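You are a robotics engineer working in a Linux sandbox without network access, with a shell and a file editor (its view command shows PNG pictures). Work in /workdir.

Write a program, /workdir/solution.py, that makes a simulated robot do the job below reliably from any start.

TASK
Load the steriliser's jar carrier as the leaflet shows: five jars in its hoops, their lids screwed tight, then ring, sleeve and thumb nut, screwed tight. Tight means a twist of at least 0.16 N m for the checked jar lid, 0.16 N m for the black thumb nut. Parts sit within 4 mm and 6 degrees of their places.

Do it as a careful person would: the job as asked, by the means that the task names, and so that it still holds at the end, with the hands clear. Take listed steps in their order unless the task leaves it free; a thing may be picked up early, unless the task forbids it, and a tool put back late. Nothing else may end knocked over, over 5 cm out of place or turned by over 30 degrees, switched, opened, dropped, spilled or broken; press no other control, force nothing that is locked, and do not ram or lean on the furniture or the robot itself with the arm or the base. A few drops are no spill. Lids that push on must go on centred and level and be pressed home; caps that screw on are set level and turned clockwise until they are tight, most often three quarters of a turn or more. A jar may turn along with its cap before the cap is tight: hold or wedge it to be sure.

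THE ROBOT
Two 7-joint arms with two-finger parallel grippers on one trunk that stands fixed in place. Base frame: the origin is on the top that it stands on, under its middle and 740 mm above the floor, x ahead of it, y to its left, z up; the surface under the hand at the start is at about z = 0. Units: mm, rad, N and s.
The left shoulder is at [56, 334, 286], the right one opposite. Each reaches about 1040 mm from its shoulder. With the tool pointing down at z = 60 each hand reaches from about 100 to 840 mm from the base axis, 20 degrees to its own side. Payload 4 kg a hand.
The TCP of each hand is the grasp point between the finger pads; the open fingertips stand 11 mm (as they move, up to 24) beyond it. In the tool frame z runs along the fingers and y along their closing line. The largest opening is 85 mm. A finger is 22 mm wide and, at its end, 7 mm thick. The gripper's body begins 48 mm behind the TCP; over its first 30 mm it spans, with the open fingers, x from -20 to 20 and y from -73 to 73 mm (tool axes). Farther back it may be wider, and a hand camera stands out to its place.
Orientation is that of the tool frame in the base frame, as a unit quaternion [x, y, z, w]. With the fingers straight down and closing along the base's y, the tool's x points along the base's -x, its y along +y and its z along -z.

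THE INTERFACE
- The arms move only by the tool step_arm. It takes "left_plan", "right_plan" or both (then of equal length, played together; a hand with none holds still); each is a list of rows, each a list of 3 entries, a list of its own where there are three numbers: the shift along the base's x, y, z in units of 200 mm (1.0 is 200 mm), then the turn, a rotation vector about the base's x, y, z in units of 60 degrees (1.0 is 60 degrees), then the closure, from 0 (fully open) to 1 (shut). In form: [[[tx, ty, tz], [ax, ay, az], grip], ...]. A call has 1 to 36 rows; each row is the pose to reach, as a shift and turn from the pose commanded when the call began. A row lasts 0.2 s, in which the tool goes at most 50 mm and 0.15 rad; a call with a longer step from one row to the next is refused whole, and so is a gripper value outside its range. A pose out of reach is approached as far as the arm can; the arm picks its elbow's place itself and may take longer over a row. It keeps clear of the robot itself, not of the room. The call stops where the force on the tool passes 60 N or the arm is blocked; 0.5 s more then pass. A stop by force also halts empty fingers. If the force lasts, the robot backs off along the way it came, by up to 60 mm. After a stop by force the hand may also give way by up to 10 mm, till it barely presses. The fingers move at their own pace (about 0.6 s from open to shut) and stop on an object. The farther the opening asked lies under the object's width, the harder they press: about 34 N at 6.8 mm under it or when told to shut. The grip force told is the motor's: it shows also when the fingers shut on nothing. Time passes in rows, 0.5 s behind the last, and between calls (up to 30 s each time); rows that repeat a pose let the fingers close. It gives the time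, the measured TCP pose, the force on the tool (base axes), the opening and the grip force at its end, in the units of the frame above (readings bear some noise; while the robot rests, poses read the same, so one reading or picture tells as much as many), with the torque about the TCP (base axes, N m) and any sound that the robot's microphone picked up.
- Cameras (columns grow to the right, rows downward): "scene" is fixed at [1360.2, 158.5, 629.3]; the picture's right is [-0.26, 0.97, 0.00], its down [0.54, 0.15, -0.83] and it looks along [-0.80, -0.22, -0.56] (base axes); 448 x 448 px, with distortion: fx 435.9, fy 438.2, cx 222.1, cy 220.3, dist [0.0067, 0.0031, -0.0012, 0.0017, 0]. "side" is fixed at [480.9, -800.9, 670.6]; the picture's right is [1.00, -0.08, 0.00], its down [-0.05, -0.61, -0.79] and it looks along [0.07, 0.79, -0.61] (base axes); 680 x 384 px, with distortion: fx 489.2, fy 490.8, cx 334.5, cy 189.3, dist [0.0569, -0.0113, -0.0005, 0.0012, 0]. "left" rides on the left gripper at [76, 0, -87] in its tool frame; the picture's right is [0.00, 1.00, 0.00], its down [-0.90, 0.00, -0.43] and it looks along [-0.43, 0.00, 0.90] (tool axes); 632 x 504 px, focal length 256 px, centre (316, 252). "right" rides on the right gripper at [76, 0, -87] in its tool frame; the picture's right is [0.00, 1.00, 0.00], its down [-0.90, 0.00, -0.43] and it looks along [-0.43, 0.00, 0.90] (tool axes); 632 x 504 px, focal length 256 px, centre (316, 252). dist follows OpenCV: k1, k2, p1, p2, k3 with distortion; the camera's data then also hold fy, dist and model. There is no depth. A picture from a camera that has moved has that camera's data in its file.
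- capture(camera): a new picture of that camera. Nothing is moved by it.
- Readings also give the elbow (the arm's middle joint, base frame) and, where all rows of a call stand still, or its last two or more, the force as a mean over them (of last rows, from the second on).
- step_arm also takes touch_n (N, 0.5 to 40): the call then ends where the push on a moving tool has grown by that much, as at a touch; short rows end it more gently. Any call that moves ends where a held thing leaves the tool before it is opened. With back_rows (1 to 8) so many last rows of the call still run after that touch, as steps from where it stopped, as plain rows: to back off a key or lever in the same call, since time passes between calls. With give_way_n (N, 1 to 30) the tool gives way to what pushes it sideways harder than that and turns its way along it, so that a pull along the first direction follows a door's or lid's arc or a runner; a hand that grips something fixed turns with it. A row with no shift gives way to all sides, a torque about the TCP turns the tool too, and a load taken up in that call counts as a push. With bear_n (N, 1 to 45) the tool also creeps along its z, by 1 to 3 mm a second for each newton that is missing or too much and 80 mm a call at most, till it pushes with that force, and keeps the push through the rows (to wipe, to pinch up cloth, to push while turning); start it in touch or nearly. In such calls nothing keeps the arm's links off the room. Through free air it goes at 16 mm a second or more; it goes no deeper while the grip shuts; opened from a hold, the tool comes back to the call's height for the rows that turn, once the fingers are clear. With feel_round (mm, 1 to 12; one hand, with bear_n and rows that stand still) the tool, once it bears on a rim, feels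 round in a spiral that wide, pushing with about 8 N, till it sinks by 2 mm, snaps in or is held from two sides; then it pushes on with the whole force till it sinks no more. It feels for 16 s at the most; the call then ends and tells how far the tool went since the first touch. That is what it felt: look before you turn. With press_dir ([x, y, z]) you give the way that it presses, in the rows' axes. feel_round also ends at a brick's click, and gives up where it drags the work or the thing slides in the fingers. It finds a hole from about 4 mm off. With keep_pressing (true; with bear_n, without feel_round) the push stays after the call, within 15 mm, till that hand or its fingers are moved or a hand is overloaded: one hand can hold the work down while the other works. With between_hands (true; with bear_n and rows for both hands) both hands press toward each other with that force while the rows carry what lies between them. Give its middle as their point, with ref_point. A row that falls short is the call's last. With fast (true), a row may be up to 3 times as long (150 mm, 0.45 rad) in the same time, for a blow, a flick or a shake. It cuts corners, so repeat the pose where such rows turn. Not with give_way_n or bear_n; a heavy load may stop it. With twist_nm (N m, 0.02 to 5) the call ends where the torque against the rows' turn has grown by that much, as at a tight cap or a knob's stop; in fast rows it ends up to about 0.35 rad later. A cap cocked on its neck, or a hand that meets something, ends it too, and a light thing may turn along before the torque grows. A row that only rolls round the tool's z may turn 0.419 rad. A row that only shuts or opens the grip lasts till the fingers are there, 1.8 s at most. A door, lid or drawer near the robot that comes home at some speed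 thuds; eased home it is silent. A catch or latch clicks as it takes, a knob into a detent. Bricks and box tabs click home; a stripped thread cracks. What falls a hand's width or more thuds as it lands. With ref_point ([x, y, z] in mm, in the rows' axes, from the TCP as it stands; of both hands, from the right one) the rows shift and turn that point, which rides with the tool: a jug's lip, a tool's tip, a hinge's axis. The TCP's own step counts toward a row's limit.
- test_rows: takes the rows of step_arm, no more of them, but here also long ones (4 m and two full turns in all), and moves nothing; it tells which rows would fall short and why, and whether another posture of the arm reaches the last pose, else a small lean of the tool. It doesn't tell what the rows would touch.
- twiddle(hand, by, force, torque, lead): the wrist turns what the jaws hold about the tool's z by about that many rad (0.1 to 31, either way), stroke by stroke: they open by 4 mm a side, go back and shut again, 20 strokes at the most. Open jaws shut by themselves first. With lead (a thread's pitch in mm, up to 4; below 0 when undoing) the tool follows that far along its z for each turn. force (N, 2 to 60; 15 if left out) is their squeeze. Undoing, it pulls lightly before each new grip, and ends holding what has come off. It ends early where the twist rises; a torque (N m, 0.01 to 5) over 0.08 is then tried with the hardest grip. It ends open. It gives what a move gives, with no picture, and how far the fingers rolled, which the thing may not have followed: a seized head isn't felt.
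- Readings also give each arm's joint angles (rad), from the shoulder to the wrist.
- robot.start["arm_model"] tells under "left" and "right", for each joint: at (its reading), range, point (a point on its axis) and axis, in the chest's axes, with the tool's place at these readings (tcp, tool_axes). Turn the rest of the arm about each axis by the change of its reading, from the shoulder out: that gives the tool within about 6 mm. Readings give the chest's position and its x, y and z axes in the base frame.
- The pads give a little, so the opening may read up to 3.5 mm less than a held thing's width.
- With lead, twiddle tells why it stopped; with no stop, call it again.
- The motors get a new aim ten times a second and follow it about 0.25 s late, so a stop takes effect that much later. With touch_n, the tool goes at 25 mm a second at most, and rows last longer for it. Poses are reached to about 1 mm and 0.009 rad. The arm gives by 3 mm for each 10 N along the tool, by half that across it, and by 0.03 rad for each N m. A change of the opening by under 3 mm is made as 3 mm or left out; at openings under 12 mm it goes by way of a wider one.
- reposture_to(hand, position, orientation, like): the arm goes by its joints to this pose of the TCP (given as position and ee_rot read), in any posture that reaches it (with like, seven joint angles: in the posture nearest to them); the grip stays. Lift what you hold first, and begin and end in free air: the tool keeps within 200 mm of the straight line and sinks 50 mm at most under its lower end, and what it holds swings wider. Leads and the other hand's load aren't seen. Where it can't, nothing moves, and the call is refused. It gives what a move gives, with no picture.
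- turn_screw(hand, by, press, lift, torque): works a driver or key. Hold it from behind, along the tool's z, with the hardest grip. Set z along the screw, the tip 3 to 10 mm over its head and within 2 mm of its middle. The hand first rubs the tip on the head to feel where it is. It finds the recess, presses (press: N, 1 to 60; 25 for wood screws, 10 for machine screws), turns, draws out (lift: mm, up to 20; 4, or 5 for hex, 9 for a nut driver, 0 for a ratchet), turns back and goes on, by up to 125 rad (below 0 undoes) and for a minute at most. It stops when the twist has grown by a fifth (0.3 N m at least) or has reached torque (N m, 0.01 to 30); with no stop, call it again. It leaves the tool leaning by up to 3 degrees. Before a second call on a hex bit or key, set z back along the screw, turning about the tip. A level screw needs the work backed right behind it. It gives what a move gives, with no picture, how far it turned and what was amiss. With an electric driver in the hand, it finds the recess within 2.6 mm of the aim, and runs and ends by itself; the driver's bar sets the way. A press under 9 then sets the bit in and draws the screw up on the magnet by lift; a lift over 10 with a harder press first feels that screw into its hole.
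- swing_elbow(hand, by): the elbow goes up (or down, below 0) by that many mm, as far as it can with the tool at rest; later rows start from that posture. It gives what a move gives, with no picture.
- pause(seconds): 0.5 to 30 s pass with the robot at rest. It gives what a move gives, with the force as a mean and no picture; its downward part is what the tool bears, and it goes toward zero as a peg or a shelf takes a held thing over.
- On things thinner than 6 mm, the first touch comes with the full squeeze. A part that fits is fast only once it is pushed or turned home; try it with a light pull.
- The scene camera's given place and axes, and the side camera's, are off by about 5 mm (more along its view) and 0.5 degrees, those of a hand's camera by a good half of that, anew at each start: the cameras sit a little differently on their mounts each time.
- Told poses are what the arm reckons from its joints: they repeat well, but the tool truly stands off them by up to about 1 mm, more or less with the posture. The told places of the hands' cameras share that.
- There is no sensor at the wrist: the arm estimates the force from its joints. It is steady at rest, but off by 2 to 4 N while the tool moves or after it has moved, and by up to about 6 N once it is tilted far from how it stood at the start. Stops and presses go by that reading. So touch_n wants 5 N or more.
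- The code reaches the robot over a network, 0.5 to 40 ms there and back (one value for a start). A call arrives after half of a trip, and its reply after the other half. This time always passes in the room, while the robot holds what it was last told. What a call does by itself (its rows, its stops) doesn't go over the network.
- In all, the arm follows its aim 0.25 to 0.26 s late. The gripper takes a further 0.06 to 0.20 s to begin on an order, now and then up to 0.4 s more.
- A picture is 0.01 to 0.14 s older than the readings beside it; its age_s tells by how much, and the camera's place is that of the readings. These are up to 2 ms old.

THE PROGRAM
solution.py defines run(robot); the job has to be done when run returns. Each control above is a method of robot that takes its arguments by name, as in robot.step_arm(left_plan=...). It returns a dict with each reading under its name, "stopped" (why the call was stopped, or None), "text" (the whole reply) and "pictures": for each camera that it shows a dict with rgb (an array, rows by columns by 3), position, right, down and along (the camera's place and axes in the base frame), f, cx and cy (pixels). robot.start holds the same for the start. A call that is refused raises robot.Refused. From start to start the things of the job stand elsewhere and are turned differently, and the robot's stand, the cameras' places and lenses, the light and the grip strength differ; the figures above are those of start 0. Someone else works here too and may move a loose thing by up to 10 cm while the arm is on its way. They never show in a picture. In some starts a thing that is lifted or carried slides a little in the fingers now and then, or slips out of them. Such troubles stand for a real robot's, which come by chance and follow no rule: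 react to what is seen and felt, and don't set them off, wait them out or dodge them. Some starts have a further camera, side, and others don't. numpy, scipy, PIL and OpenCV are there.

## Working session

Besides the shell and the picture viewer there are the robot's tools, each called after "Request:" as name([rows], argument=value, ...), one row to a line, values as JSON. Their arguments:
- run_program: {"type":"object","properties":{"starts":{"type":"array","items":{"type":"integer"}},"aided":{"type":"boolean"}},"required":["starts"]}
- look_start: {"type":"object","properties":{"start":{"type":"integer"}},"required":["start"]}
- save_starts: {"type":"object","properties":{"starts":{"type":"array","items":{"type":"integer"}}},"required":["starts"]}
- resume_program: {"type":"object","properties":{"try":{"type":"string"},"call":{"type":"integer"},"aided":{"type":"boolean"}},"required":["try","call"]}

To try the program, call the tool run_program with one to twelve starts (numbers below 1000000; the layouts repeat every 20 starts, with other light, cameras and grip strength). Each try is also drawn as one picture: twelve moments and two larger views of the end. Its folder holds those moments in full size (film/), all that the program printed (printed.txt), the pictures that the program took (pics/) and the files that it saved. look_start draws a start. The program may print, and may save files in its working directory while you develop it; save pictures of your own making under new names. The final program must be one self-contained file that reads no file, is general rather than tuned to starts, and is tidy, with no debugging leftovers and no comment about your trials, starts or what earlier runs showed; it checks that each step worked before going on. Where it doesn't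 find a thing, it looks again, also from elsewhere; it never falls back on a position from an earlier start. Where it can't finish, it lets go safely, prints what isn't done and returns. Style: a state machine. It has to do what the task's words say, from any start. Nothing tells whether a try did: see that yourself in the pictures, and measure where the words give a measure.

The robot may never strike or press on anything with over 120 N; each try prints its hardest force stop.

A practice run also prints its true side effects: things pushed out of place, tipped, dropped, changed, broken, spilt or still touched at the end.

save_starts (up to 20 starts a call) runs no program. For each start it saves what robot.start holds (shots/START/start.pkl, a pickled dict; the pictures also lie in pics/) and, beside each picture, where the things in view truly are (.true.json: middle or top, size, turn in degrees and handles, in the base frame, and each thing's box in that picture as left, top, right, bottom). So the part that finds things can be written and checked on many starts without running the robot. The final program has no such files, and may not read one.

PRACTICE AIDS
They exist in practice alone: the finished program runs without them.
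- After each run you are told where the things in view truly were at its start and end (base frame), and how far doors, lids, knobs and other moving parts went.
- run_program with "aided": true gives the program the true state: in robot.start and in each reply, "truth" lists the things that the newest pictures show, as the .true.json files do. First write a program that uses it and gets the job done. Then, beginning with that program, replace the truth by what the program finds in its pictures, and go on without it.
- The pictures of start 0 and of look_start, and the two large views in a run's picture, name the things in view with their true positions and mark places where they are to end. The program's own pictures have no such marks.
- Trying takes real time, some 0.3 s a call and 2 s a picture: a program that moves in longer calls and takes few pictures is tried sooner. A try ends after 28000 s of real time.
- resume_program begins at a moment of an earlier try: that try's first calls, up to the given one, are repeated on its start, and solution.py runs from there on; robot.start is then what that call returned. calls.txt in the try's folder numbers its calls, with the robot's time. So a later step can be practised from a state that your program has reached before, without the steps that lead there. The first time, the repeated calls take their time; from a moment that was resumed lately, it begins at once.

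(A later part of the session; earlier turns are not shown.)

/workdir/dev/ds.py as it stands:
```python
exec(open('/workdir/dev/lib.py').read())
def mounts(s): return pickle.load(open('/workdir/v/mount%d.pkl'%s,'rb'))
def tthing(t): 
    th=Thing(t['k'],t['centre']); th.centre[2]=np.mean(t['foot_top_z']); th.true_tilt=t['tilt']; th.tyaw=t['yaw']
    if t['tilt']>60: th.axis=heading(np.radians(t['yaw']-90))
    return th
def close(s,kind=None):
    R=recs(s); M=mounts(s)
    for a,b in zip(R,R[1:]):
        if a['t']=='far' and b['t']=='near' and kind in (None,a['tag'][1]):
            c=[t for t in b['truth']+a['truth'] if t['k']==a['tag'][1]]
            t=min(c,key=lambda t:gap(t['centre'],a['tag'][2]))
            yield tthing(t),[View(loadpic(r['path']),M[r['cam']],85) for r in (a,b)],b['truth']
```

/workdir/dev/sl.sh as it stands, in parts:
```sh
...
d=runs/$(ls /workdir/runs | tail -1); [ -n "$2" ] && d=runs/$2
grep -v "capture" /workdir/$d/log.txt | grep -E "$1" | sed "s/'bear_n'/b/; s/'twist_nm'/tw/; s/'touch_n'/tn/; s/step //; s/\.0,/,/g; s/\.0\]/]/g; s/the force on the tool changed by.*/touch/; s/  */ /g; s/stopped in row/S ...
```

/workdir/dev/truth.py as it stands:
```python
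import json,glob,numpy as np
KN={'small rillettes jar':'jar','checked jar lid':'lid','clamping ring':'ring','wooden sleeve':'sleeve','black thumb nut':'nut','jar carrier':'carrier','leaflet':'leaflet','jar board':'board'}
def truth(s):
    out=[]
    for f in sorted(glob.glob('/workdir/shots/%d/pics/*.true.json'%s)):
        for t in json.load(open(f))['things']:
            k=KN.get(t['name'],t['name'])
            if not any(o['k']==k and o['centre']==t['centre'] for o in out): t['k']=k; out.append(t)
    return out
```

```bash
cd /workdir && cat dev/x5.py dev/x6.py dev/x7.py | cut -c1-220
```

```text
import pickle
def run(robot):
    LOG(list(robot.start.keys()))
    if 'arm_model' not in robot.start: robot.start['arm_model']=pickle.load(open('/workdir/shots/0/start.pkl','rb'))['arm_model']
    w=World(); rig=Rig(robot,w); L,H=rig.hands; H.asked=0
    def T(name,p,cam='right'):
        r=rig.call('capture',camera=cam)
        out=[min([t for t in r['truth'] if n in t['name']],key=lambda t:gap(t['centre'],p)) for n in name]
        LOG([(t['name'][-7:],t['centre'],t['yaw'],t['tilt'],t['foot_top_z']) for t in out]); return out
    P=vec(473.6,-75.7,0); yaw=np.radians(99); z=102.
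    for s,press in enumerate((10,10,10,10,10,15,15,20,20,25)):
        st=H.line(at_height(P,H.aim[0][2]),tool(yaw-0.7),turn=0.12,bear_n=press,twist_nm=0.45)
        T(['lid','rill'],P)
        H.set_opening(60); H.line(H.aim[0]+UP*(1+0.35*press),touch_n=30); H.aim=H.pose; H.line(at_height(P,z))
        H.line(R=rot(wrap(yaw+0.7-bearing(-H.aim[1][:,0]))*UP)@H.aim[1],turn=0.15,twist_nm=(0.1,0.15,0.2,0.25)[s%4]); H.line(at_height(P,z),tool(yaw+0.7)); H.set_opening(0)
import pickle
def run(robot):
    if 'arm_model' not in robot.start: robot.start['arm_model']=pickle.load(open('/workdir/shots/0/start.pkl','rb'))['arm_model']
    w=World(); rig=Rig(robot,w); L,H=rig.hands
    def T(name,p,cam='right'):
        r=rig.call('capture',camera=cam)
        out=[min([t for t in r['truth'] if n in t['name']],key=lambda t:gap(t['centre'],p)) for n in name]
        LOG([(t['centre'],t['yaw'],t['tilt']) for t in out],'rel',(out[0]['yaw']-out[1]['yaw']+180)%360-180); return out
    P=vec(474.3,-75.3,0); yaw=np.radians(139)
    H.line(at_height(P,125),tool(yaw)); H.set_opening(34); H.line(at_height(P,105),pace=3,touch_n=5); T(['lid','rill','carr'],P)
    for press,tw in ((20,0.15),(20,0.3),(30,0.2),(30,0.4),(45,0.2),(45,0.3),(45,0.4),(45,0.6)):
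        H.line(bear_n=press,dwell=6)
        H.line(R=rot(-0.2*UP)@H.aim[1],turn=0.03,bear_n=press,twist_nm=tw)
        T(['lid','rill','carr'],P)
    H.line(H.aim[0]+UP*40,touch_n=40)
    T(['lid','rill','carr'],P)
def run(robot):
    T=robot.capture(camera='scene')['truth']; x=X(robot,T); w=x.w; H=x.R
    w.leaflet=Flat(211,17,np.radians(82)); LOG(w.things)
    for jar in [j for j in w.of('jar') if gap(j.centre,w.carrier.centre)>100]:
        k=max(range(5),key=lambda k:min(gap(j.centre,w.hoop(k)) for j in w.of('jar')))
        for attempt in range(3):
            try:
                x.pick(H,jar,25,75); P=w.hoop(k); inw=bearing(w.carrier.centre-P)
                yaw=x.best(H,P,(116,80),inw+np.radians([0,-15,15,180-30,180+30]),66,[jar],go=False)
                break
            except Trouble as e:
                LOG('TROUBLE',e); H.load=None; H.set_opening(85); H.line(H.aim[0]+UP*80)
                jar.centre=vec(*x.T(H,['rill'],H.aim[0])[0]['centre'])
        P=w.hoop(k); H.line(at_height(P,116),tool(yaw)); x.T(H,['rill'],P)
        H.line(at_height(P,72),pace=5,touch_n=6); H.set_opening(66); H.line(at_height(P,150)); H.load=None
        jar.centre=vec(*x.T(H,['rill'],P)[0]['centre'])
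    for k,lid in enumerate(sorted(w.of('lid'),key=lambda t:t.centre[1])):
        if lid.centre[1]>120 and H is x.R: x.park(H); H=x.L
        x.pick(H,lid,8.5,64)
        jar=min(w.of('jar'),key=lambda t:gap(t.centre,w.hoop(k))); P=jar.centre; inw=bearing(w.carrier.centre-P)
        yaw=x.best(H,P,(117,100),inw+np.radians([0,180]),60,[jar,lid],(0.6,0,-0.6),go=False)
        P=vec(*x.T(H,['rill'],P)[0]['centre']); H.line(at_height(P,115),tool(yaw+0.6))
        H.line(at_height(P,90),pace=3,touch_n=5); x.T(H,['lid','rill'],P); z=H.pose[0][2]
        for s in range(5):
            H.line(at_height(P,z-2.3),twist_nm=2); z-=0.9 if s<3 else 0
            H.line(at_height(P,z-2.3),tool(yaw-0.6),twist_nm=0.6)
            x.T(H,['lid','rill'],P)
            H.line(opening=60,dwell=1,twist_nm=2); H.line(at_height(P,z),twist_nm=2)
            if s<4: H.line(R=tool(yaw+0.6),turn=0.4); H.set_opening(44)
        H.line(at_height(P,125)); H.load=None; lid.centre=at_height(P,83)
        P=vec(*x.T(H,['lid','rill'],P)[0]['centre'])
        op,F=((0,35),(20,35),(34,35),(0,45),(26,45))[k]; LOG('VARIANT',op,F)
        H.set_opening(op)
        for s in range(3):
            H.line(at_height(P,118),tool(yaw+0.3)); H.line(R=tool(yaw-0.3),turn=0.1); LOG('AIR'); H.line(R=tool(yaw+0.3),turn=0.4)
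            H.line(at_height(P,105),pace=3,touch_n=6); z=H.pose[0][2]
            H.line(at_height(P,z-0.33*F),pace=4,twist_nm=2); zz=H.aim[0][2]
            H.aim=(at_height(P,z-0.33*F),tool(yaw+0.3))
            H.line(R=tool(yaw-0.3),turn=0.1,twist_nm=0.8); LOG('PRESSED'); x.T(H,['lid','rill'],P)
            H.aim=(at_height(P,z-0.33*F),H.aim[1]); H.line(at_height(P,120),pace=10,twist_nm=2); H.aim=H.pose
        H.line(at_height(P,170)); x.T(H,['lid','rill','carr'],P)
    x.park(H)
```

```bash
cd /workdir && cat dev/x8.py dev/x9.py dev/x10.py dev/x11.py| cut -c1-200 | grep -vE "^\s*$" | head -135; cat dev/xlib.py dev/xa.py | cut -c1-200
```

```text
def press_twist(x,H,P,yaw,op,F):
    LOG('VARIANT',op,F); H.set_opening(op); H.line(at_height(P,118),tool(yaw+0.45),turn=0.14)
    H.line(at_height(P,105),pace=3,touch_n=6); z=H.pose[0][2]; f0=H.read('wrist_force')[2]
    H.line(at_height(P,z-10),pace=4,twist_nm=2); f1=H.read('wrist_force')[2]
    for s in range(3):
        f=H.read('wrist_force')[2]
        H.line(H.aim[0]+vec(*(P-H.pose[0])[:2],-(F-f)*0.42),pace=4,twist_nm=2)
        H.line(R=tool(yaw+0.15-0.3*s),turn=0.08,twist_nm=0.9); t0=H.read('torque')[2]
        x.T(H,['lid','rill'],P)
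        if s>=1:
            H.line(opening=op-(4 if s==1 else 0),dwell=1,twist_nm=2); LOG('DIFF %.2f'%(t0-H.read('torque')[2]))
    H.line(at_height(P,120),pace=10,twist_nm=2)
    H.line(at_height(P,170)); x.T(H,['lid','rill','carr'],P)
def run(robot):
    T=robot.capture(camera='scene')['truth']; x=X(robot,T); w=x.w; H=x.R
    w.leaflet=Flat(211,17,np.radians(82)); LOG(w.things)
    w.things=[t for t in w.things if t.kind!='jar' and t.centre[2]<70]+[Thing('jar',(*p,53)) for p in ((429,-47),(476,-109),(552,-84),(551,-6),(476,17))]
    w.things+=[Thing('lid',(*p,83)) for p in ((429,-47),(476,-109))]
    for k in (1,0):
        P=w.of('jar')[k].centre; inw=bearing(w.carrier.centre-P)
        yaw=x.best(H,P,(150,110),inw+np.radians([0,180]),40,w.things,(0.45,0,-0.45))
        press_twist(x,H,P,yaw,*((36,40),(32,40))[k])
    x.park(H); H=x.L
    for k,lid in zip((2,3,4),sorted([l for l in w.of('lid') if l.centre[2]<70],key=lambda t:t.centre[1])):
        x.pick(H,lid,8.5,64)
        jar=w.of('jar')[k]; P=jar.centre; inw=bearing(w.carrier.centre-P)
        yaw=x.best(H,P,(117,100),inw+np.radians([0,180]),60,[jar,lid],(0.6,0,-0.6),go=False)
        P=vec(*x.T(H,['rill'],P)[0]['centre']); H.line(at_height(P,115),tool(yaw+0.6))
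        H.line(at_height(P,90),pace=3,touch_n=5); x.T(H,['lid','rill'],P); z=H.pose[0][2]
        for s in range(4):
            H.line(at_height(P,z-3),twist_nm=2); z-=0.9 if s<3 else 0
            H.line(at_height(P,z-3),tool(yaw-0.6),twist_nm=0.6)
            H.line(opening=60,dwell=1,twist_nm=2); H.line(at_height(P,z),twist_nm=2)
            if s<3: H.line(R=tool(yaw+0.6),turn=0.4); H.set_opening(44)
        H.line(at_height(P,125)); H.load=None; lid.centre=at_height(P,83)
        P=vec(*x.T(H,['lid','rill'],P)[0]['centre'])
        press_twist(x,H,P,yaw,*((34,35),(34,45),(38,45))[k-2])
    H.line(at_height(P,260))
def press_twist(x,H,P,yaw,op,F):
    LOG('VARIANT',op,F); H.set_opening(op); H.line(at_height(P,118),tool(yaw+0.45),turn=0.14)
    H.line(at_height(P,105),pace=3,touch_n=6); z=H.pose[0][2]; f0=H.read('wrist_force')[2]
    out=unit(at_height(P-H.chain.shoulder,0))
    H.line(at_height(P,z)-18*(UP+0.2*out),pace=4,twist_nm=2)
    for s in range(2):
        f=H.read('wrist_force')[2]
        H.line(H.aim[0]+vec(*(P-H.pose[0])[:2],0)-(F-f)*0.5*(UP+0.2*out),pace=4,twist_nm=2); LOG('F',H.read('wrist_force'))
        H.line(R=tool(yaw+0.15-0.3*s),turn=0.08,twist_nm=0.9); t0=H.read('torque')[2]
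        x.T(H,['lid','rill'],P)
    H.line(opening=op-5,dwell=1,twist_nm=2); LOG('DIFF %.2f'%(t0-H.read('torque')[2]))
    H.line(at_height(P,120),pace=10,twist_nm=2)
    H.line(at_height(P,170)); x.T(H,['lid','rill','carr'],P)
def run(robot):
    T=robot.capture(camera='scene')['truth']; x=X(robot,T); w=x.w; H=x.R
    w.leaflet=Flat(211,17,np.radians(82))
    w.things=[t for t in w.things if t.kind!='jar' and t.centre[2]<70]+[Thing('jar',(*p,53)) for p in ((429,-47),(476,-109),(552,-84),(551,-6),(476,17))]
    w.things+=[Thing('lid',(*p,83)) for p in ((429,-47),(476,-109))]
    H=x.L; w.things+=[Thing('lid',(551,-82,83))]; press_twist(x,H,vec(551,-82,0),2.537,20,46)
    for k,lid in zip((3,4),sorted([l for l in w.of('lid') if l.centre[2]<70],key=lambda t:t.centre[1])):
      for attempt in range(3):
        try:
            x.pick(H,lid,8.5,64)
            jar=w.of('jar')[k]; P=jar.centre; inw=bearing(w.carrier.centre-P)
            yaw=x.best(H,P,(117,100),inw+np.radians([0,180]),60,[jar,lid],(0.6,0,-0.6),go=False)
            break
        except Trouble as e:
            LOG('TROUBLE',e); H.load=None; H.set_opening(85); H.line(H.aim[0]+UP*80)
            lid.centre=vec(*x.T(H,['lid'],H.aim[0])[0]['centre'])
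      if 1:
        P=vec(*x.T(H,['rill'],P)[0]['centre']); H.line(at_height(P,115),tool(yaw+0.6))
        H.line(at_height(P,90),pace=3,touch_n=5); x.T(H,['lid','rill'],P); z=H.pose[0][2]
        for s in range(4):
            H.line(at_height(P,z-3),twist_nm=2); z-=0.9 if s<3 else 0
            H.line(at_height(P,z-3),tool(yaw-0.6),twist_nm=0.6)
            H.line(opening=60,dwell=1,twist_nm=2); H.line(at_height(P,z),twist_nm=2)
            if s<3: H.line(R=tool(yaw+0.6),turn=0.4); H.set_opening(44)
        H.line(at_height(P,125)); H.load=None; lid.centre=at_height(P,83)
        P=vec(*x.T(H,['lid','rill'],P)[0]['centre'])
        press_twist(x,H,P,yaw,*(0,(22,44),(20,48))[k-2])
    H.line(at_height(P,260))
def rel(x,H,P,k):
    l,j=x.T(H,['lid','rill'],P,False); tot=(l['yaw']-j['yaw']-(-130,-87,20,128,31)[k])%360-360
    return tot,j['yaw'],vec(*l['centre'])
def pt(x,H,P,y0,y1,op,F,close,measure=True):
    H.line(at_height(P,118),tool(y0),opening=op+close,dwell=1)
    H.line(at_height(P,105),pace=3,touch_n=6); z=H.pose[0][2]; f0=H.read('wrist_force')[2]
    way=-(UP+0.2*unit(at_height(P-H.chain.shoulder,0)))
    H.line(at_height(P,z)+14*way,pace=5,twist_nm=2); f1=H.read('wrist_force')[2]
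    k=np.clip(14/(f1-f0+2),0.4,0.7)
    H.line(H.aim[0]+(F-f1)*k*way,opening=op,pace=5,twist_nm=2); f2=H.read('wrist_force')[2]; z2=H.pose[0][2]; w2=H.opening
    H.line(R=tool(y1),turn=0.1,twist_nm=0.9); t0=H.read('torque')[2]; f3=H.read('wrist_force')[2]; z3=H.pose[0][2]; w3=H.opening; off=gap(H.pose[0],P)
    if measure: H.line(opening=op-5,dwell=1,twist_nm=2)
    t1=H.read('torque')[2]
    H.line(at_height(P,120),pace=12,twist_nm=2)
    return 'f %.0f %.0f %.0f sink %.1f %.1f w %.1f %.1f off %.1f Tz %.2f diff %.2f'%(f1,f2,f3,z-z2,z-z3,w2,w3,off,t0,t0-t1)
def run(robot):
    T=robot.capture(camera='scene')['truth']; x=X(robot,T); w=x.w
    w.leaflet=Flat(211,17,np.radians(82)); PP=((431,-45),(477,-109),(550,-83),(549,-5),(474,18))
    w.things=[t for t in w.things if t.kind not in ('jar','lid')]+[Thing('jar',(*p,53)) for p in PP]+[Thing('lid',(*p,83)) for p in PP]
    for H,ks in ((x.L,(3,2)),(x.R,(1,0))):
        for k in ks:
            P=vec(*PP[k],0); inw=bearing(w.carrier.centre-P)
            yaw=x.best(H,P,(150,110),inw+np.radians([0,180]),40,w.things,(0.3,0,-0.3))
            for op,F,close in ((30,44,4),(34,44,4),(34,38,4),(32,44,0)):
                a,ja,P=rel(x,H,P,k)
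                pt(x,H,P,yaw-0.15,yaw+0.15,32,36,4,False); b,jb,P=rel(x,H,P,k)
                s=pt(x,H,P,yaw+0.2,yaw-0.2,op,F,close); c,jc,P=rel(x,H,P,k)
                LOG('RES',H.side[0],k,(op,F,close),'rel',a,b,c,'jar',jc-jb,s)
            H.line(at_height(P,170))
        x.park(H)
def run(robot):
    T=robot.capture(camera='scene')['truth']; x=X(robot,T); w=x.w; H=x.L
    w.leaflet=Flat(211,17,np.radians(82)); PP=((431,-45),(477,-109),(550,-83),(549,-5),(474,18))
    w.things=[t for t in w.things if t.kind not in ('jar','lid')]+[Thing('jar',(*p,53)) for p in PP]+[Thing('lid',(*p,83)) for p in PP]
    C=w.carrier.centre; H.set_opening(45); H.line(at_height(C,215),twist_nm=2); x.T(H,['ring'],C)
    for kind,depth,w0,foot,offs,nm in (('sleeve',18,40,110,(1.5,2.5,0),'sleeve'),('nut',12,50,150,(0,),'nut')):
        t=w.of(kind)[0]; z=x.pick(H,t,depth,w0); up=z-t.foot[2]
        yaw=x.best(H,C,(178+up,foot+up),np.radians(np.arange(0,360,30)),t.grip_width,[t,'carrier'],(0.8,0,-0.8) if kind=='nut' else (0,),go=False)
        for o in offs:
            P=C+vec(o,0,0); H.line(at_height(P,178+up)); x.T(H,[nm],C); LOG('OFFSET',o)
            st=H.line(at_height(P,foot+up-3),pace=5,touch_n=6); LOG('foot',H.pose[0][2]-up,H.read('wrist_force')); x.T(H,[nm,'carr'],C)
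            if o==2.5 and H.pose[0][2]-up>160:
                H.line(dwell=2,bear_n=8,feel_round=5); x.T(H,[nm,'carr'],C)
            if o: H.line(at_height(H.pose[0],178+up),pace=15,twist_nm=2)
        if kind!='nut':
            H.set_opening(w0); H.line(at_height(C,230)); H.load=None; t.centre=at_height(C,foot+t.height/2); x.T(H,[nm,'carr'],C)
    for s in range(8):
        z=H.pose[0][2]; H.line(at_height(C,z-2),twist_nm=2)
        st=H.line(at_height(C,z-2.3),tool(yaw-0.8),twist_nm=0.3); t0=H.read('torque')[2]
        H.line(opening=42,dwell=1,twist_nm=2); LOG('DIFF %.2f'%(t0-H.read('torque')[2])); a=x.T(H,['nut','carr'],C)[0]
        H.line(at_height(C,a['centre'][2]-8.5+up),twist_nm=2); H.line(R=tool(yaw+0.8),turn=0.4); H.set_opening(24)
np.set_printoptions(precision=2,suppress=True,linewidth=200)
class X:
    def __init__(s,robot,h):
        s.robot=robot;s.h=h;s.r=robot.start;s.c=Chain(robot.start['arm_model'][h],np.array(robot.start['chest position'])) if 'arm_model' in robot.start else None
        s.sync();s.g=1-s.r[h+'_gripper_width']/85.1
    def meas(s): return np.array(s.r[s.h+'_position']),Rotation.from_quat(s.r[s.h+'_ee_rot']).as_matrix()
    def sync(s): s.p,s.R=s.meas()
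    def log(s,tag):
        r=s.r;h=s.h;p,R=s.meas()
        ex=[l for l in r['text'].split('\n') if not l.startswith(('left_','right_','time','chest')) and 'allow' not in l]
        print(tag,'t',r['time'],'p',p,'e',p-s.p,'yaw %.3f'%bearing(-R[:,0]),'re',rotvec(R@s.R.T)*1000,'F',r[h+'_wrist_force'],'T',r[h+'_torque'],'w',r[h+'_gripper_width'],r[h+'_gripper_force'],ex)
    def go(s,p,R,sw=(-30,-15,0,15,30)):
        h=s.h;q0=np.array(s.r[h+'_joint angles'])
        Q=s.c.postures(vec(*p),R,np.radians(sw))
        q=Q[np.argmin(np.abs(Q-q0).sum(1)+3*np.maximum(0,1.2-(3.05-np.abs(Q[:,6]))))]
        s.r=s.robot.reposture_to(hand=h,position=list(map(float,p)),orientation=list(Rotation.from_matrix(R).as_quat()),like=list(q))
        s.p,s.R=vec(*p),R; s.log('go')
    def line(s,p=None,R=None,w=None,step=30,ang=0.14,hold=0,tag='line',**kw):
        p=s.p if p is None else vec(*p);R=s.R if R is None else R
        if w is not None: s.g=1-w/85
        d=p-s.p;rv=rotvec(R@s.R.T)
        n=int(max(norm(d)/step,norm(rv)/ang))+1
        rows=[[list(d*min(k,n)/n/200),list(rv*min(k,n)/n/(np.pi/3)),float(np.clip(s.g,0,1))] for k in range(1,n+1+hold)]
        s.r=s.robot.step_arm(**{s.h+'_plan':rows},**kw)
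        s.p,s.R=p,R; s.log(tag)
        if s.r['stopped'] or 'bear_n' in kw: s.sync()
        return s.r
    def pic(s,c=None):
        r=s.robot.capture(camera=c or s.h); s.truth=r.get('truth'); return r
    def near(s,name,p):
        T=[t for t in s.truth if name in t['name']]
        return min(T,key=lambda t:gap(t['centre'],p))
KN={'small rillettes jar':'jar','checked jar lid':'lid','clamping ring':'ring','wooden sleeve':'sleeve','black thumb nut':'nut'}
def truth_world(T):
    w=World()
    for t in T:
        if t['name'] in KN: w.things.append(Thing(KN[t['name']],t['centre'],spin=np.radians(t['yaw'])))
        f=Flat(*t['centre'][:2],np.radians(t['yaw']))
        if t['name']=='leaflet': w.leaflet=f
        if t['name']=='jar board': w.board=f
        if t['name']=='jar carrier': f.yaw+=np.pi/2; w.carrier=f
    return w
class X:
    def __init__(s,robot,T=None):
        s.w=truth_world(T or robot.start['truth']); s.rig=Rig(robot,s.w); s.L,s.R=s.rig.hands
    def T(s,H,names,p,log=True):
        r=s.rig.call('capture',camera=H.side); out=[]
        for n in names:
            c=[t for t in r['truth'] if n in t['name']]
            out.append(min(c,key=lambda t:gap(t['centre'],p)) if c else None)
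        if log: LOG('TRUTH',[(t['name'][-7:],t['centre'],t['yaw'],t['tilt'],t['foot_top_z']) for t in out if t])
        return out
    def park(s,H):
        sg=1 if H.side=='left' else -1
        H.go([(vec(300,sg*520,400),tool(-sg*0.6))])
    def best(s,H,P,zs,yaws,w,skip,extra=(0,),go=True):
        c=[]
        for y in yaws:
            room=min(H.hand_room((at_height(P,z),tool(y+e)),w,skip) for e in extra for z in zs)
            if room<1: continue
            poses=[(at_height(P,zs[0]),tool(y+extra[0]))]+[(at_height(P,zs[-1]),tool(y+e)) for e in extra]
            q,cost=H.posture_for(poses)
            c.append((cost+max(0,12-room)*0.5,y,room,poses))
        c.sort(key=lambda a:a[0]); LOG('best',c[0][:3])
        if go: H.go(c[0][3]); return c[0][1]
        for _,y,room,poses in c:
            for path in H.low_paths(H.aim,poses[0],H.held,H.load):
                if len(H.follow(H.joints[None],[H.aim]+path[::2]+poses)[0]):
                    LOG('path',len(path),np.array([p for p,R in path[::3]]).round().tolist()); H.trace(path); return y
        LOG('NO LOW PATH'); H.go(c[0][3]); return c[0][1]
    def pick(s,H,t,depth,w0):
        z=t.top[2]-depth+fingertip(t.grip_width)
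        yaw=s.best(H,t.centre,(z+80,z),np.radians(np.arange(0,360,20)),w0,[t,'floor']); H.set_opening(w0)
        a=s.T(H,[[k for k in KN if KN[k]==t.kind][0]],t.centre)[0]; t.centre=vec(*a['centre'])
        H.line(at_height(t.centre,z+30),tool(yaw)); H.line(at_height(t.centre,z)); H.set_opening(t.grip_width-8)
        H.load=t; H.held=t.moved(H.pose[1].T,-H.pose[1].T@H.pose[0]); H.line(at_height(t.centre,z+7)); return z
```

```bash
cd /workdir && for r in 010 011 012 013 014; do echo "=== $r"; grep -hE "VARIANT|PRESSED|rel|MODE|DIFF" runs/${r}_start2/log.txt | sed -E 's/.*(rel -?[0-9.]+).*/\1/; s/^ *[0-9]+ //' | tr '\n' ' ' | cut -c1-1500; echo; done
```

```text
=== 010

=== 011

=== 012

=== 013
VARIANT 0 35 PRESSED PRESSED PRESSED VARIANT 20 35 PRESSED PRESSED PRESSED 

=== 014
VARIANT 32 40 DIFF 0.30 DIFF 0.15 VARIANT 36 40 DIFF 0.05 DIFF 0.10 
```

```bash
cd /workdir && f(){ sed -E "s/\.0,/,/g; s/\.0\]/]/g; s/step_arm|step //; s/  +/ /g; s/the force on the tool changed by.*/touch/; s/'twist_nm'/tw/; s/'bear_n'/bear/"; }; echo 011; cat runs/011_start2/{log,printed}.txt | f | grep -E "bear|\[\(" | head -24 | cut -c1-210; echo 013; awk '/VARIANT/{c++} c>=1' runs/013_start2/log.txt | grep -B1 -A2 -E "PRESSED|VARIANT" | f | cut -c1-200 | head -40; echo; grep -h RES runs/01[678]_start2/log.txt | cut -c1-160
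```

```text
011
 102 TRUTH [('tes jar', [687, -343, 45], -146, 0, [12, 78])]
013
 119 VARIANT 0 35
 120 #50 r t171 [431.1, -47.2, 125] yaw 147 tilt 0.1 Fz 0.6 Tz 0.12 w 0.0 27.1 
 121 #51 r t173 [430.7, -46.8, 117.7] yaw -162 tilt 0.1 Fz 1.4 Tz -0.16 w 0.0 27.1 
--
 132 #56 r t180 [432.1, -44.9, 111.7] yaw 164 tilt 0.5 Fz 22.6 Tz 0.19 w 0.0 24.0 {tw: 0.8}
 132 PRESSED
 133 #57 capture {'camera': 'right'}
 133 TRUTH [('jar lid', [431, -46, 83], -5, 0, [78, 88]), ('tes jar', [431, -46, 53], -43, 0, [20, 86])]
--
 148 #64 r t190 [432, -45.7, 111.9] yaw 164 tilt 0.3 Fz 23.4 Tz 0.11 w 0.0 23.7 {tw: 0.8}
 148 PRESSED
 148 #65 capture {'camera': 'right'}
 148 TRUTH [('jar lid', [430, -48, 83], -6, 0, [78, 88]), ('tes jar', [430, -48, 53], -43, 0, [20, 86])]
--
 164 #72 r t200 [432.6, -45.6, 111.8] yaw 164 tilt 0.6 Fz 21.6 Tz 0.1 w 0.0 23.5 {tw: 0.8}
 164 PRESSED
 164 #73 capture {'camera': 'right'}
 164 TRUTH [('jar lid', [430, -47, 83], -7, 0, [78, 88]), ('tes jar', [430, -47, 53], -45, 0, [20, 86])]
--
 274 TRUTH [('jar lid', [479, -108, 83], -85, 0, [78, 88]), ('tes jar', [479, -108, 53], -165, 0, [20, 86])]
 274 VARIANT 20 35
 275 #126 r t264 [478.6, -107.7, 125.3] yaw -141 tilt 0.3 Fz 1.1 Tz -0.01 w 20.4 0.1 
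 276 #127 r t266 [479.5, -107.7, 118.2] yaw -90 tilt 0.0 Fz -0.2 Tz -0.07 w 20.4 0.1 
--
 289 #132 r t274 [480.8, -105.5, 111.7] yaw -124 tilt 0.5 Fz 20.4 Tz 0.06 w 21.6 3.3 {tw: 0.8}
 289 PRESSED
 290 #133 capture {'camera': 'right'}
 290 TRUTH [('jar lid', [478, -108, 83], -90, 0, [78, 88]), ('tes jar', [478, -108, 53], -166, 0, [20, 86])]
--
 307 #140 r t284 [480.8, -106.4, 112] yaw -124 tilt 0.5 Fz 19.4 Tz 0.01 w 16.4 0.8 {tw: 0.8}
 307 PRESSED
 308 #141 capture {'camera': 'right'}
 308 TRUTH [('jar lid', [477, -108, 83], -91, 0, [78, 88]), ('tes jar', [477, -108, 53], -166, 0, [20, 86])]
--
 324 #148 r t294 [480.7, -106.4, 111.7] yaw -124 tilt 0.6 Fz 21.4 Tz 0.26 w 20.9 1.5 {tw: 0.8}
 324 PRESSED
 324 #149 capture {'camera': 'right'}
 324 TRUTH [('jar lid', [477, -108, 83], -98, 0, [78, 88]), ('tes jar', [477, -108, 53], -173, 0, [20, 86])]

  403 RES l 3 (30, 44, 4) rel -201.0 -201.0 -201.0 jar -6.0 f 20 2 3 sink -0.7 -0.2 w 25.6 30.4 off 0.9 Tz 0.14 diff 0.01
  454 RES l 3 (34, 44, 4) rel -201.0 -201.0 -201.0 jar -17.0 f 21 6 5 sink 0.2 0.0 w 31.2 34.0 off 1.0 Tz 0.01 diff -0.05
```

```bash
cd /workdir && f(){ sed -E "s/\.0,/,/g; s/\.0\]/]/g; s/step_arm|step //; s/  +/ /g; s/the force on the tool changed by.*/touch/; s/'twist_nm'/tw/; s/'bear_n'/bear/; s/the torque against.*/TW/"; }; for r in 007 008 009 010; do echo "== $r $(grep -c . runs/${r}_start*/printed.txt runs/${r}_start*/log.txt 2>/dev/null | tr '\n' ' ')"; tail -5 runs/${r}_start*/solution.py | head -2 | cut -c1-150; done; cat runs/010_start2/log.txt | f | grep -E "bear|\[\(" | tail -32 | cut -c1-200
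```

```text
== 007 runs/007_start0/printed.txt:27 runs/007_start0/log.txt:44 
            st=H.line(at_height(P,H.aim[0][2]),tool(yaw-0.7),turn=0.12,bear_n=press,twist_nm=0.45)
            z=H.pose[0][2]
== 008 runs/008_start0/printed.txt:0 runs/008_start0/log.txt:91 
    for s,press in enumerate((10,10,10,10,10,15,15,20,20,25)):
        st=H.line(at_height(P,H.aim[0][2]),tool(yaw-0.7),turn=0.12,bear_n=press,twist_nm=0.45)
== 009 runs/009_start0/printed.txt:0 runs/009_start0/log.txt:40 
        H.line(bear_n=press,dwell=6)
        H.line(R=rot(-0.2*UP)@H.aim[1],turn=0.03,bear_n=press,twist_nm=tw)
== 010 runs/010_start2/printed.txt:16 runs/010_start2/log.txt:104 
            H.aim=(at_height(P,z-0.33*F),tool(yaw+0.3))
            H.line(R=tool(yaw-0.3),turn=0.1,twist_nm=0.8); LOG('PRESSED'); x.T(H,['lid','rill'],P)
 10 TRUTH [('tes jar', [501, -232, 45], -100, 0, [12, 78])]
 28 TRUTH [('carrier', [497, -46, 92], 91, 0, [12, 171])]
 29 TRUTH [('tes jar', [431, -47, 91], 111, 0, [58, 125])]
 35 TRUTH [('tes jar', [431, -47, 53], 111, 0, [20, 86])]
 39 TRUTH [('tes jar', [672, -166, 45], -97, 0, [12, 78])]
 49 TRUTH [('carrier', [497, -46, 92], 91, 0, [12, 171])]
 51 TRUTH [('tes jar', [477, -109, 92], -13, 0, [59, 125])]
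 56 TRUTH [('tes jar', [478, -108, 53], -14, 0, [20, 86])]
 59 TRUTH [('tes jar', [698, -251, 45], -104, 0, [12, 78])]
 71 TRUTH [('carrier', [497, -46, 92], 91, 0, [12, 171])]
 75 TRUTH [('tes jar', [551, -84, 92], -9, 0, [59, 126])]
 80 TRUTH [('tes jar', [552, -84, 53], -9, 0, [20, 86])]
 83 TRUTH [('tes jar', [541, -355, 45], -153, 0, [12, 78])]
 94 TRUTH [('carrier', [497, -46, 92], 91, 0, [12, 171])]
 95 TRUTH [('tes jar', [550, -6, 91], -106, 0, [58, 124])]
 102 TRUTH [('tes jar', [551, -6, 53], -107, 0, [20, 86])]
 104 TRUTH [('tes jar', [687, -343, 45], -146, 0, [12, 78])]
```

```bash
cd /workdir && f(){ sed -E "s/\.0,/,/g; s/\.0\]/]/g; s/step_arm|step //; s/  +/ /g; s/the force on the tool changed by.*/touch/; s/'twist_nm'/tw/; s/'bear_n'/bear/; s/the torque against.*/TW/; s/^ *[0-9]+ //"; }; echo 008; cat runs/008_start0/log.txt | f | grep -E "bear|\[\(" | cut -c1-230 | tail -20; echo 009;  cat runs/009_start0/log.txt | f | grep -E "bear|\[\(" | cut -c1-200 | head -26
```

```text
008
#2 r t46 [474.7, -75.5, 101.5] yaw 59 tilt 0.6 Fz 11.0 Tz 0.01 w 52.1 33.7 {bear: 10, tw: 0.45}
[('jar lid', [475, -76, 85], 7, 0, [79, 90]), ('tes jar', [475, -76, 53], 42, 0, [20, 86])]
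#10 r t57 [475.6, -75.2, 100.8] yaw 58 tilt 0.1 Fz 10.6 Tz -0.04 w 52.1 33.4 {bear: 10, tw: 0.45}
[('jar lid', [475, -76, 84], -74, 0, [78, 89]), ('tes jar', [475, -76, 53], 40, 0, [20, 86])]
#18 r t68 [475.4, -74.2, 100.3] yaw 59 tilt 0.5 Fz 10.6 Tz 0.01 w 52.4 33.9 {bear: 10, tw: 0.45}
[('jar lid', [474, -75, 83], -154, 0, [78, 88]), ('tes jar', [474, -75, 53], 0, 0, [20, 86])]
#26 r t79 [474.9, -74.6, 99.2] yaw 59 tilt 0.3 Fz 8.2 Tz -0.18 w 52.1 33.8 {bear: 10, tw: 0.45}
[('jar lid', [475, -75, 83], 128, 0, [78, 88]), ('tes jar', [475, -75, 53], -76, 0, [20, 86])]
#34 r t90 [474.5, -74.9, 100] yaw 59 tilt 0.1 Fz 11.1 Tz 0.0 w 51.5 33.3 {bear: 10, tw: 0.45}
[('jar lid', [474, -75, 83], 48, 0, [78, 88]), ('tes jar', [474, -75, 53], -155, 0, [20, 86])]
#42 r t102 [474.8, -74.8, 93.7] yaw 59 tilt 0.5 Fz 11.8 Tz 0.26 w 51.5 31.6 {bear: 15, tw: 0.45}
[('jar lid', [475, -75, 83], -23, 0, [78, 88]), ('tes jar', [475, -75, 53], 134, 0, [20, 86])]
#50 r t113 [474.9, -75.2, 92.6] yaw 59 tilt 0.8 Fz 10.4 Tz 0.17 w 52.1 33.4 {bear: 15, tw: 0.45}
[('jar lid', [475, -75, 83], -104, 0, [78, 88]), ('tes jar', [475, -75, 53], 54, 0, [20, 86])]
#58 r t125 [475.1, -74.7, 89.1] yaw 59 tilt 0.2 Fz 19.8 Tz 0.01 w 52.1 33.2 {bear: 20, tw: 0.45}
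[('jar lid', [475, -75, 83], 177, 0, [78, 88]), ('tes jar', [475, -75, 53], -25, 0, [20, 86])]
#66 r t137 [475.4, -74.7, 95.1] yaw 59 tilt 0.3 Fz 18.1 Tz 0.25 w 51.5 32.3 {bear: 20, tw: 0.45}
[('jar lid', [475, -75, 83], 105, 0, [78, 88]), ('tes jar', [475, -75, 53], -95, 0, [20, 86])]
#74 r t148 [474.7, -74.4, 88.6] yaw 59 tilt 0.6 Fz 23.5 Tz 0.01 w 52.1 33.6 {bear: 25, tw: 0.45}
[('jar lid', [475, -74, 83], 27, 0, [78, 88]), ('tes jar', [475, -74, 53], -172, 0, [20, 86])]
009
[([475, -75, 83], 128, 0), ([475, -75, 53], -76, 0), ([463, -11, 92], 45, 0)] rel -156.0
#6 r t91 [475, -73.7, 111.2] yaw 139 tilt 0.5 Fz 17.5 Tz 0.01 w 31.9 3.2 {bear: 20}
#7 r t93 [475.2, -73.2, 111.1] yaw 128 tilt 0.3 Fz 20.8 Tz -0.03 w 31.9 3.7 {bear: 20, tw: 0.15}
[([474, -75, 83], 118, 0), ([474, -75, 53], -82, 0), ([463, -11, 92], 45, 0)] rel -160.0
#9 r t95 [475.2, -73.2, 111.2] yaw 128 tilt 0.3 Fz 19.0 Tz -0.06 w 31.9 3.3 {bear: 20}
#10 r t97 [476, -74.3, 111.2] yaw 116 tilt 0.5 Fz 19.8 Tz 0.11 w 31.9 3.4 {bear: 20, tw: 0.3}
[([475, -75, 83], 106, 0), ([475, -75, 53], -93, 0), ([463, -11, 92], 45, 0)] rel -161.0
#12 r t99 [476.2, -74.2, 111] yaw 116 tilt 0.5 Fz 29.0 Tz 0.1 w 32.5 4.6 {bear: 30}
#13 r t102 [476.2, -73.8, 110.9] yaw 105 tilt 0.4 Fz 29.2 Tz 0.29 w 32.5 4.7 {bear: 30, tw: 0.2}
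[([475, -74, 83], 95, 0), ([475, -74, 53], -99, 0), ([463, -11, 92], 45, 0)] rel -166.0
#15 r t104 [476.2, -73.8, 110.9] yaw 105 tilt 0.4 Fz 29.3 Tz 0.24 w 32.8 5.2 {bear: 30}
#16 r t106 [476.3, -74.4, 110.9] yaw 93 tilt 0.2 Fz 29.2 Tz 0.18 w 32.5 5.0 {bear: 30, tw: 0.4}
[([475, -75, 83], 84, 0), ([475, -75, 53], -110, 0), ([463, -10, 92], 45, 0)] rel -166.0
#18 r t108 [477, -74.2, 111.1] yaw 93 tilt 0.6 Fz 48.3 Tz -0.01 w 28.8 14.8 {bear: 45}
#19 r t109 [477.8, -74.3, 111.5] yaw 93 tilt 0.5 Fz 5.9 Tz -0.02 w 33.3 0.0 {bear: 45, tw: 0.2} stopped in row 2 (right hand): the torque grew by the amount asked; the commanded pose is now the measur
[([475, -75, 83], 82, 0), ([475, -75, 53], -110, 0), ([463, -10, 92], 45, 0)] rel -168.0
#21 r t112 [480, -73.4, 110.2] yaw 93 tilt 0.7 Fz 44.4 Tz -0.28 w 33.9 10.0 {bear: 45}
#22 r t113 [479.8, -73.7, 110] yaw 90 tilt 0.8 Fz 5.0 Tz -0.01 w 41.2 5.1 {bear: 45, tw: 0.3} stopped in row 3 (right hand): the torque grew by the amount asked; the commanded pose is now the measured
[([475, -75, 83], 80, 0), ([475, -75, 53], -110, 0), ([463, -10, 92], 45, 0)] rel -170.0
#24 r t116 [483.2, -73.1, 110.4] yaw 90 tilt 0.7 Fz 44.8 Tz 0.01 w 33.3 8.6 {bear: 45}
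#25 r t119 [486.2, -72.6, 91.4] yaw 79 tilt 1.2 Fz 4.4 Tz -0.16 w 38.9 1.0 {bear: 45, tw: 0.4} stopped in row 7 (right hand): the held thing left the tool; the commanded pose is now the measured one
[([473, -75, 83], 82, 0), ([473, -75, 53], -107, 0), ([464, -10, 92], 45, 0)] rel -171.0
#27 r t121 [488.8, -70.9, 78] yaw 79 tilt 1.4 Fz 43.2 Tz 0.18 w 42.8 14.3 {bear: 45}
#28 r t123 [492.4, -69.9, 67] yaw 68 tilt 2.0 Fz 36.5 Tz 0.15 w 60.8 8.6 {bear: 45, tw: 0.6}
[([475, -74, 83], 70, 0), ([475, -74, 53], -118, 0), ([464, -10, 92], 45, 0)] rel -172.0
[([472, -75, 83], 67, 0), ([472, -75, 53], -122, 0), ([463, -10, 92], 45, 0)] rel -171.0
```

```bash
cd /workdir && sed -n 1,40p dev/q1.py | cut -c1-200; cat dev/par.sh; grep -h twid runs/024_start*/log.txt | cut -c1-420; grep -h -B3 -m1 twid runs/024_start4/log.txt | cut -c1-200 | head -3
```

```text
exec(open('/workdir/dev/ds.py').read())
from truth import truth
import types
def setq(H,q,w=None):
    p,R,_,_=H.chain.forward(q); r=dict(H.rig.reading); r[H.side+'_position']=p[0]; r[H.side+'_ee_rot']=Rotation.from_matrix(R[0]).as_quat(); r[H.side+'_joint angles']=np.array(q)
    if w is not None: r[H.side+'_gripper_width']=w
    H.rig.reading=r; H.aim=H.pose
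def make(s):
    w=World(); T=truth(s)
    for t in T:
        f=Flat(*t['centre'][:2],np.radians(t['yaw']))
        if t['k']=='leaflet': w.leaflet=f
        if t['k']=='board': w.board=f; w.pegs=[f.to_base((320,10,0))]
        if t['k']=='carrier': f.yaw+=np.pi/2; w.carrier=f; w.post=f.centre
    for t in T:
        if t['k'] in SIZES:
            th=tthing(t); th.spin=np.radians(t['yaw']+90)
            if t['tilt']>60:
                if th.axis@w.board.centre>th.axis@th.centre: th.axis=-th.axis
                th.centre[2]=th.radius
            elif t['tilt']>3: c,a=astride(w,th.kind,th.centre[None]); th.centre,th.axis=c[0],a[0]
            else: th.centre[2]=(12 if t['foot_top_z'][0]>6 else 0)+th.height/2
            w.things.append(th)
    rig=Rig(types.SimpleNamespace(start=pickle.load(open('/workdir/shots/%d/start.pkl'%s,'rb'))),w)
    for H in rig.hands: setq(H,H.parked)
    return w,rig
if __name__=='__main__':
  for s in map(int,sys.argv[1:]):
    s%=20; w,rig=make(s); P=Planner(rig); line='%d:'%s; T0=time.time()
    for kind in COUNTS:
        while w.free_slots(kind):
            t0=time.time(); tr=P.plan(w.of(kind,False),rig.hands)
            if tr is None: line+=' NOPLAN %s'%w.of(kind,False); break
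            H=tr.hand; c=Carry(w,tr.thing,tr.goal,tr.goal.fitted); held=tr.thing.held_from(tr.pose); ok=None
            q=H.chain.refine(tr.posture,*tr.pose,20)[0]
            for mr in (17,70,240):
                ok=next(((p,e) for p,e in c.options(H,tr.pose,held,mr,12) if len(H.follow(q,[tr.pose]+p[1::2]+e)[0])),None)
                if ok: break
            lean=np.degrees(angle_between(tr.pose[1][:,2],-tr.thing.axis))
            line+=' %s%s%s'%(kind[0],H.side[0].upper(),'' if tr.goal.fitted else '(%s%.0f)'%('stand' if tr.goal.tilt<.1 else 'lay',lean))+('' if mr==17 else '^%d'%mr)+('' if ok else '!!')+('[%.0fs]'%(
#!/bin/bash
export OMP_NUM_THREADS=1 OPENBLAS_NUM_THREADS=1
python3 $1 $(seq 20 29) > /tmp/a.txt 2>&1 & python3 $1 $(seq 30 39) > /tmp/b.txt 2>&1; wait; cat /tmp/a.txt /tmp/b.txt | sed 's/  */ /g'
 5389    #1557 twid l t2598 [497.2 -45.4 184.6] yaw -55 tilt 0.4 Fz 1.6 Tz 0.04 w 47.2 0.1 by=20 lead=1.5 torque=0.25 force=15  fingers rolled: 17.977 strokes: 6
 5529    #1558 twid l t2672 [496.9 -44.8 182.6] yaw -44 tilt 0.5 Fz 0.8 Tz 0.05 w 47.2 0.0 by=20 lead=1.5 torque=0.25 force=15  fingers rolled: 15.533 strokes: 6
 5595    #1559 twid l t2710 [496.5 -44.6 182.6] yaw 137 tilt 0.3 Fz 1.3 Tz 0.07 w 47.2 0.1 by=20 lead=1.5 torque=0.25 force=15  fingers rolled: 3.822 strokes: 4 stopped: the twist at the wrist rose to the torque asked for
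 5612    #1560 twid l t2722 [496.6 -44.6 182.6] yaw 133 tilt 0.3 Fz 1.0 Tz 0.19 w 47.2 0.0 by=20 lead=1.5 torque=0.25 force=15  fingers rolled: 0.035 strokes: 2 stopped: the twist at the wrist rose to the torque asked for
 1797    #607 twid l t979 [463.1 -9.9 182.8] yaw -54 tilt 0.8 Fz 1.5 Tz -0.2 w 46.8 0.2 by=20 lead=1.5 torque=0.25 force=15  fingers rolled: 16.93 strokes: 6
 1923    #608 twid l t1038 [463.6 -9.8 181.0] yaw -54 tilt 0.6 Fz 1.0 Tz 0.04 w 46.8 0.0 by=20 lead=1.5 torque=0.25 force=15  fingers rolled: 12.566 strokes: 5
 2030    #609 twid l t1090 [463.5 -9.2 179.7] yaw 88 tilt 0.5 Fz 0.9 Tz -0.27 w 46.8 0.1 by=20 lead=1.5 torque=0.25 force=15  fingers rolled: 7.854 strokes: 5 stopped: the twist at the wrist rose to the torque asked for
 2053    #610 twid l t1102 [463.5 -9.1 179.6] yaw 84 tilt 0.5 Fz 1.2 Tz -0.06 w 46.0 0.1 by=20 lead=1.5 torque=0.25 force=15  fingers rolled: 0.017 strokes: 2 stopped: the twist at the wrist rose to the torque asked for
 2206    #719 twid l t1197 [431.9 -46.5 184.1] yaw -65 tilt 0.3 Fz -1.3 Tz -0.1 w 47.5 0.1 by=20 lead=1.5 torque=0.25 force=15  fingers rolled: 17.104 strokes: 6
 2348    #720 twid l t1257 [431.8 -46.1 181.4] yaw -65 tilt 0.4 Fz 1.3 Tz 0.03 w 47.5 0.0 by=20 lead=1.5 torque=0.25 force=15  fingers rolled: 12.566 strokes: 5
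 2463    #721 twid l t1310 [431.7 -47.1 179.8] yaw 80 tilt 0.5 Fz -1.5 Tz 0.12 w 47.5 0.1 by=20 lead=1.5 torque=0.25 force=15  fingers rolled: 7.854 strokes: 5 stopped: the twist at the wrist rose to the torque asked for
 2489    #722 twid l t1321 [431.8 -47.0 179.9] yaw 77 tilt 0.2 Fz -0.3 Tz 0.09 w 47.9 0.0 by=20 lead=1.5 torque=0.25 force=15  fingers rolled: 0.035 strokes: 2 stopped: the twist at the wrist rose to the torque asked for
 1637    #605 step l t913 [463.6 -9.8 185.5] yaw -165 tilt 0.6 Fz 6.2 Tz 0.01 w 30.8 23.3 bear_n=8 feel_round=5  the left tool went since the first touch: [0.0, -0.1, -1.6]
 1640    #606 step l t914 [463.5 -9.9 185.5] yaw -164 tilt 0.6 Fz 9.2 Tz 0.03 w 30.8 23.4 touch_n=6 
 1640 STATE screw_nut 
```

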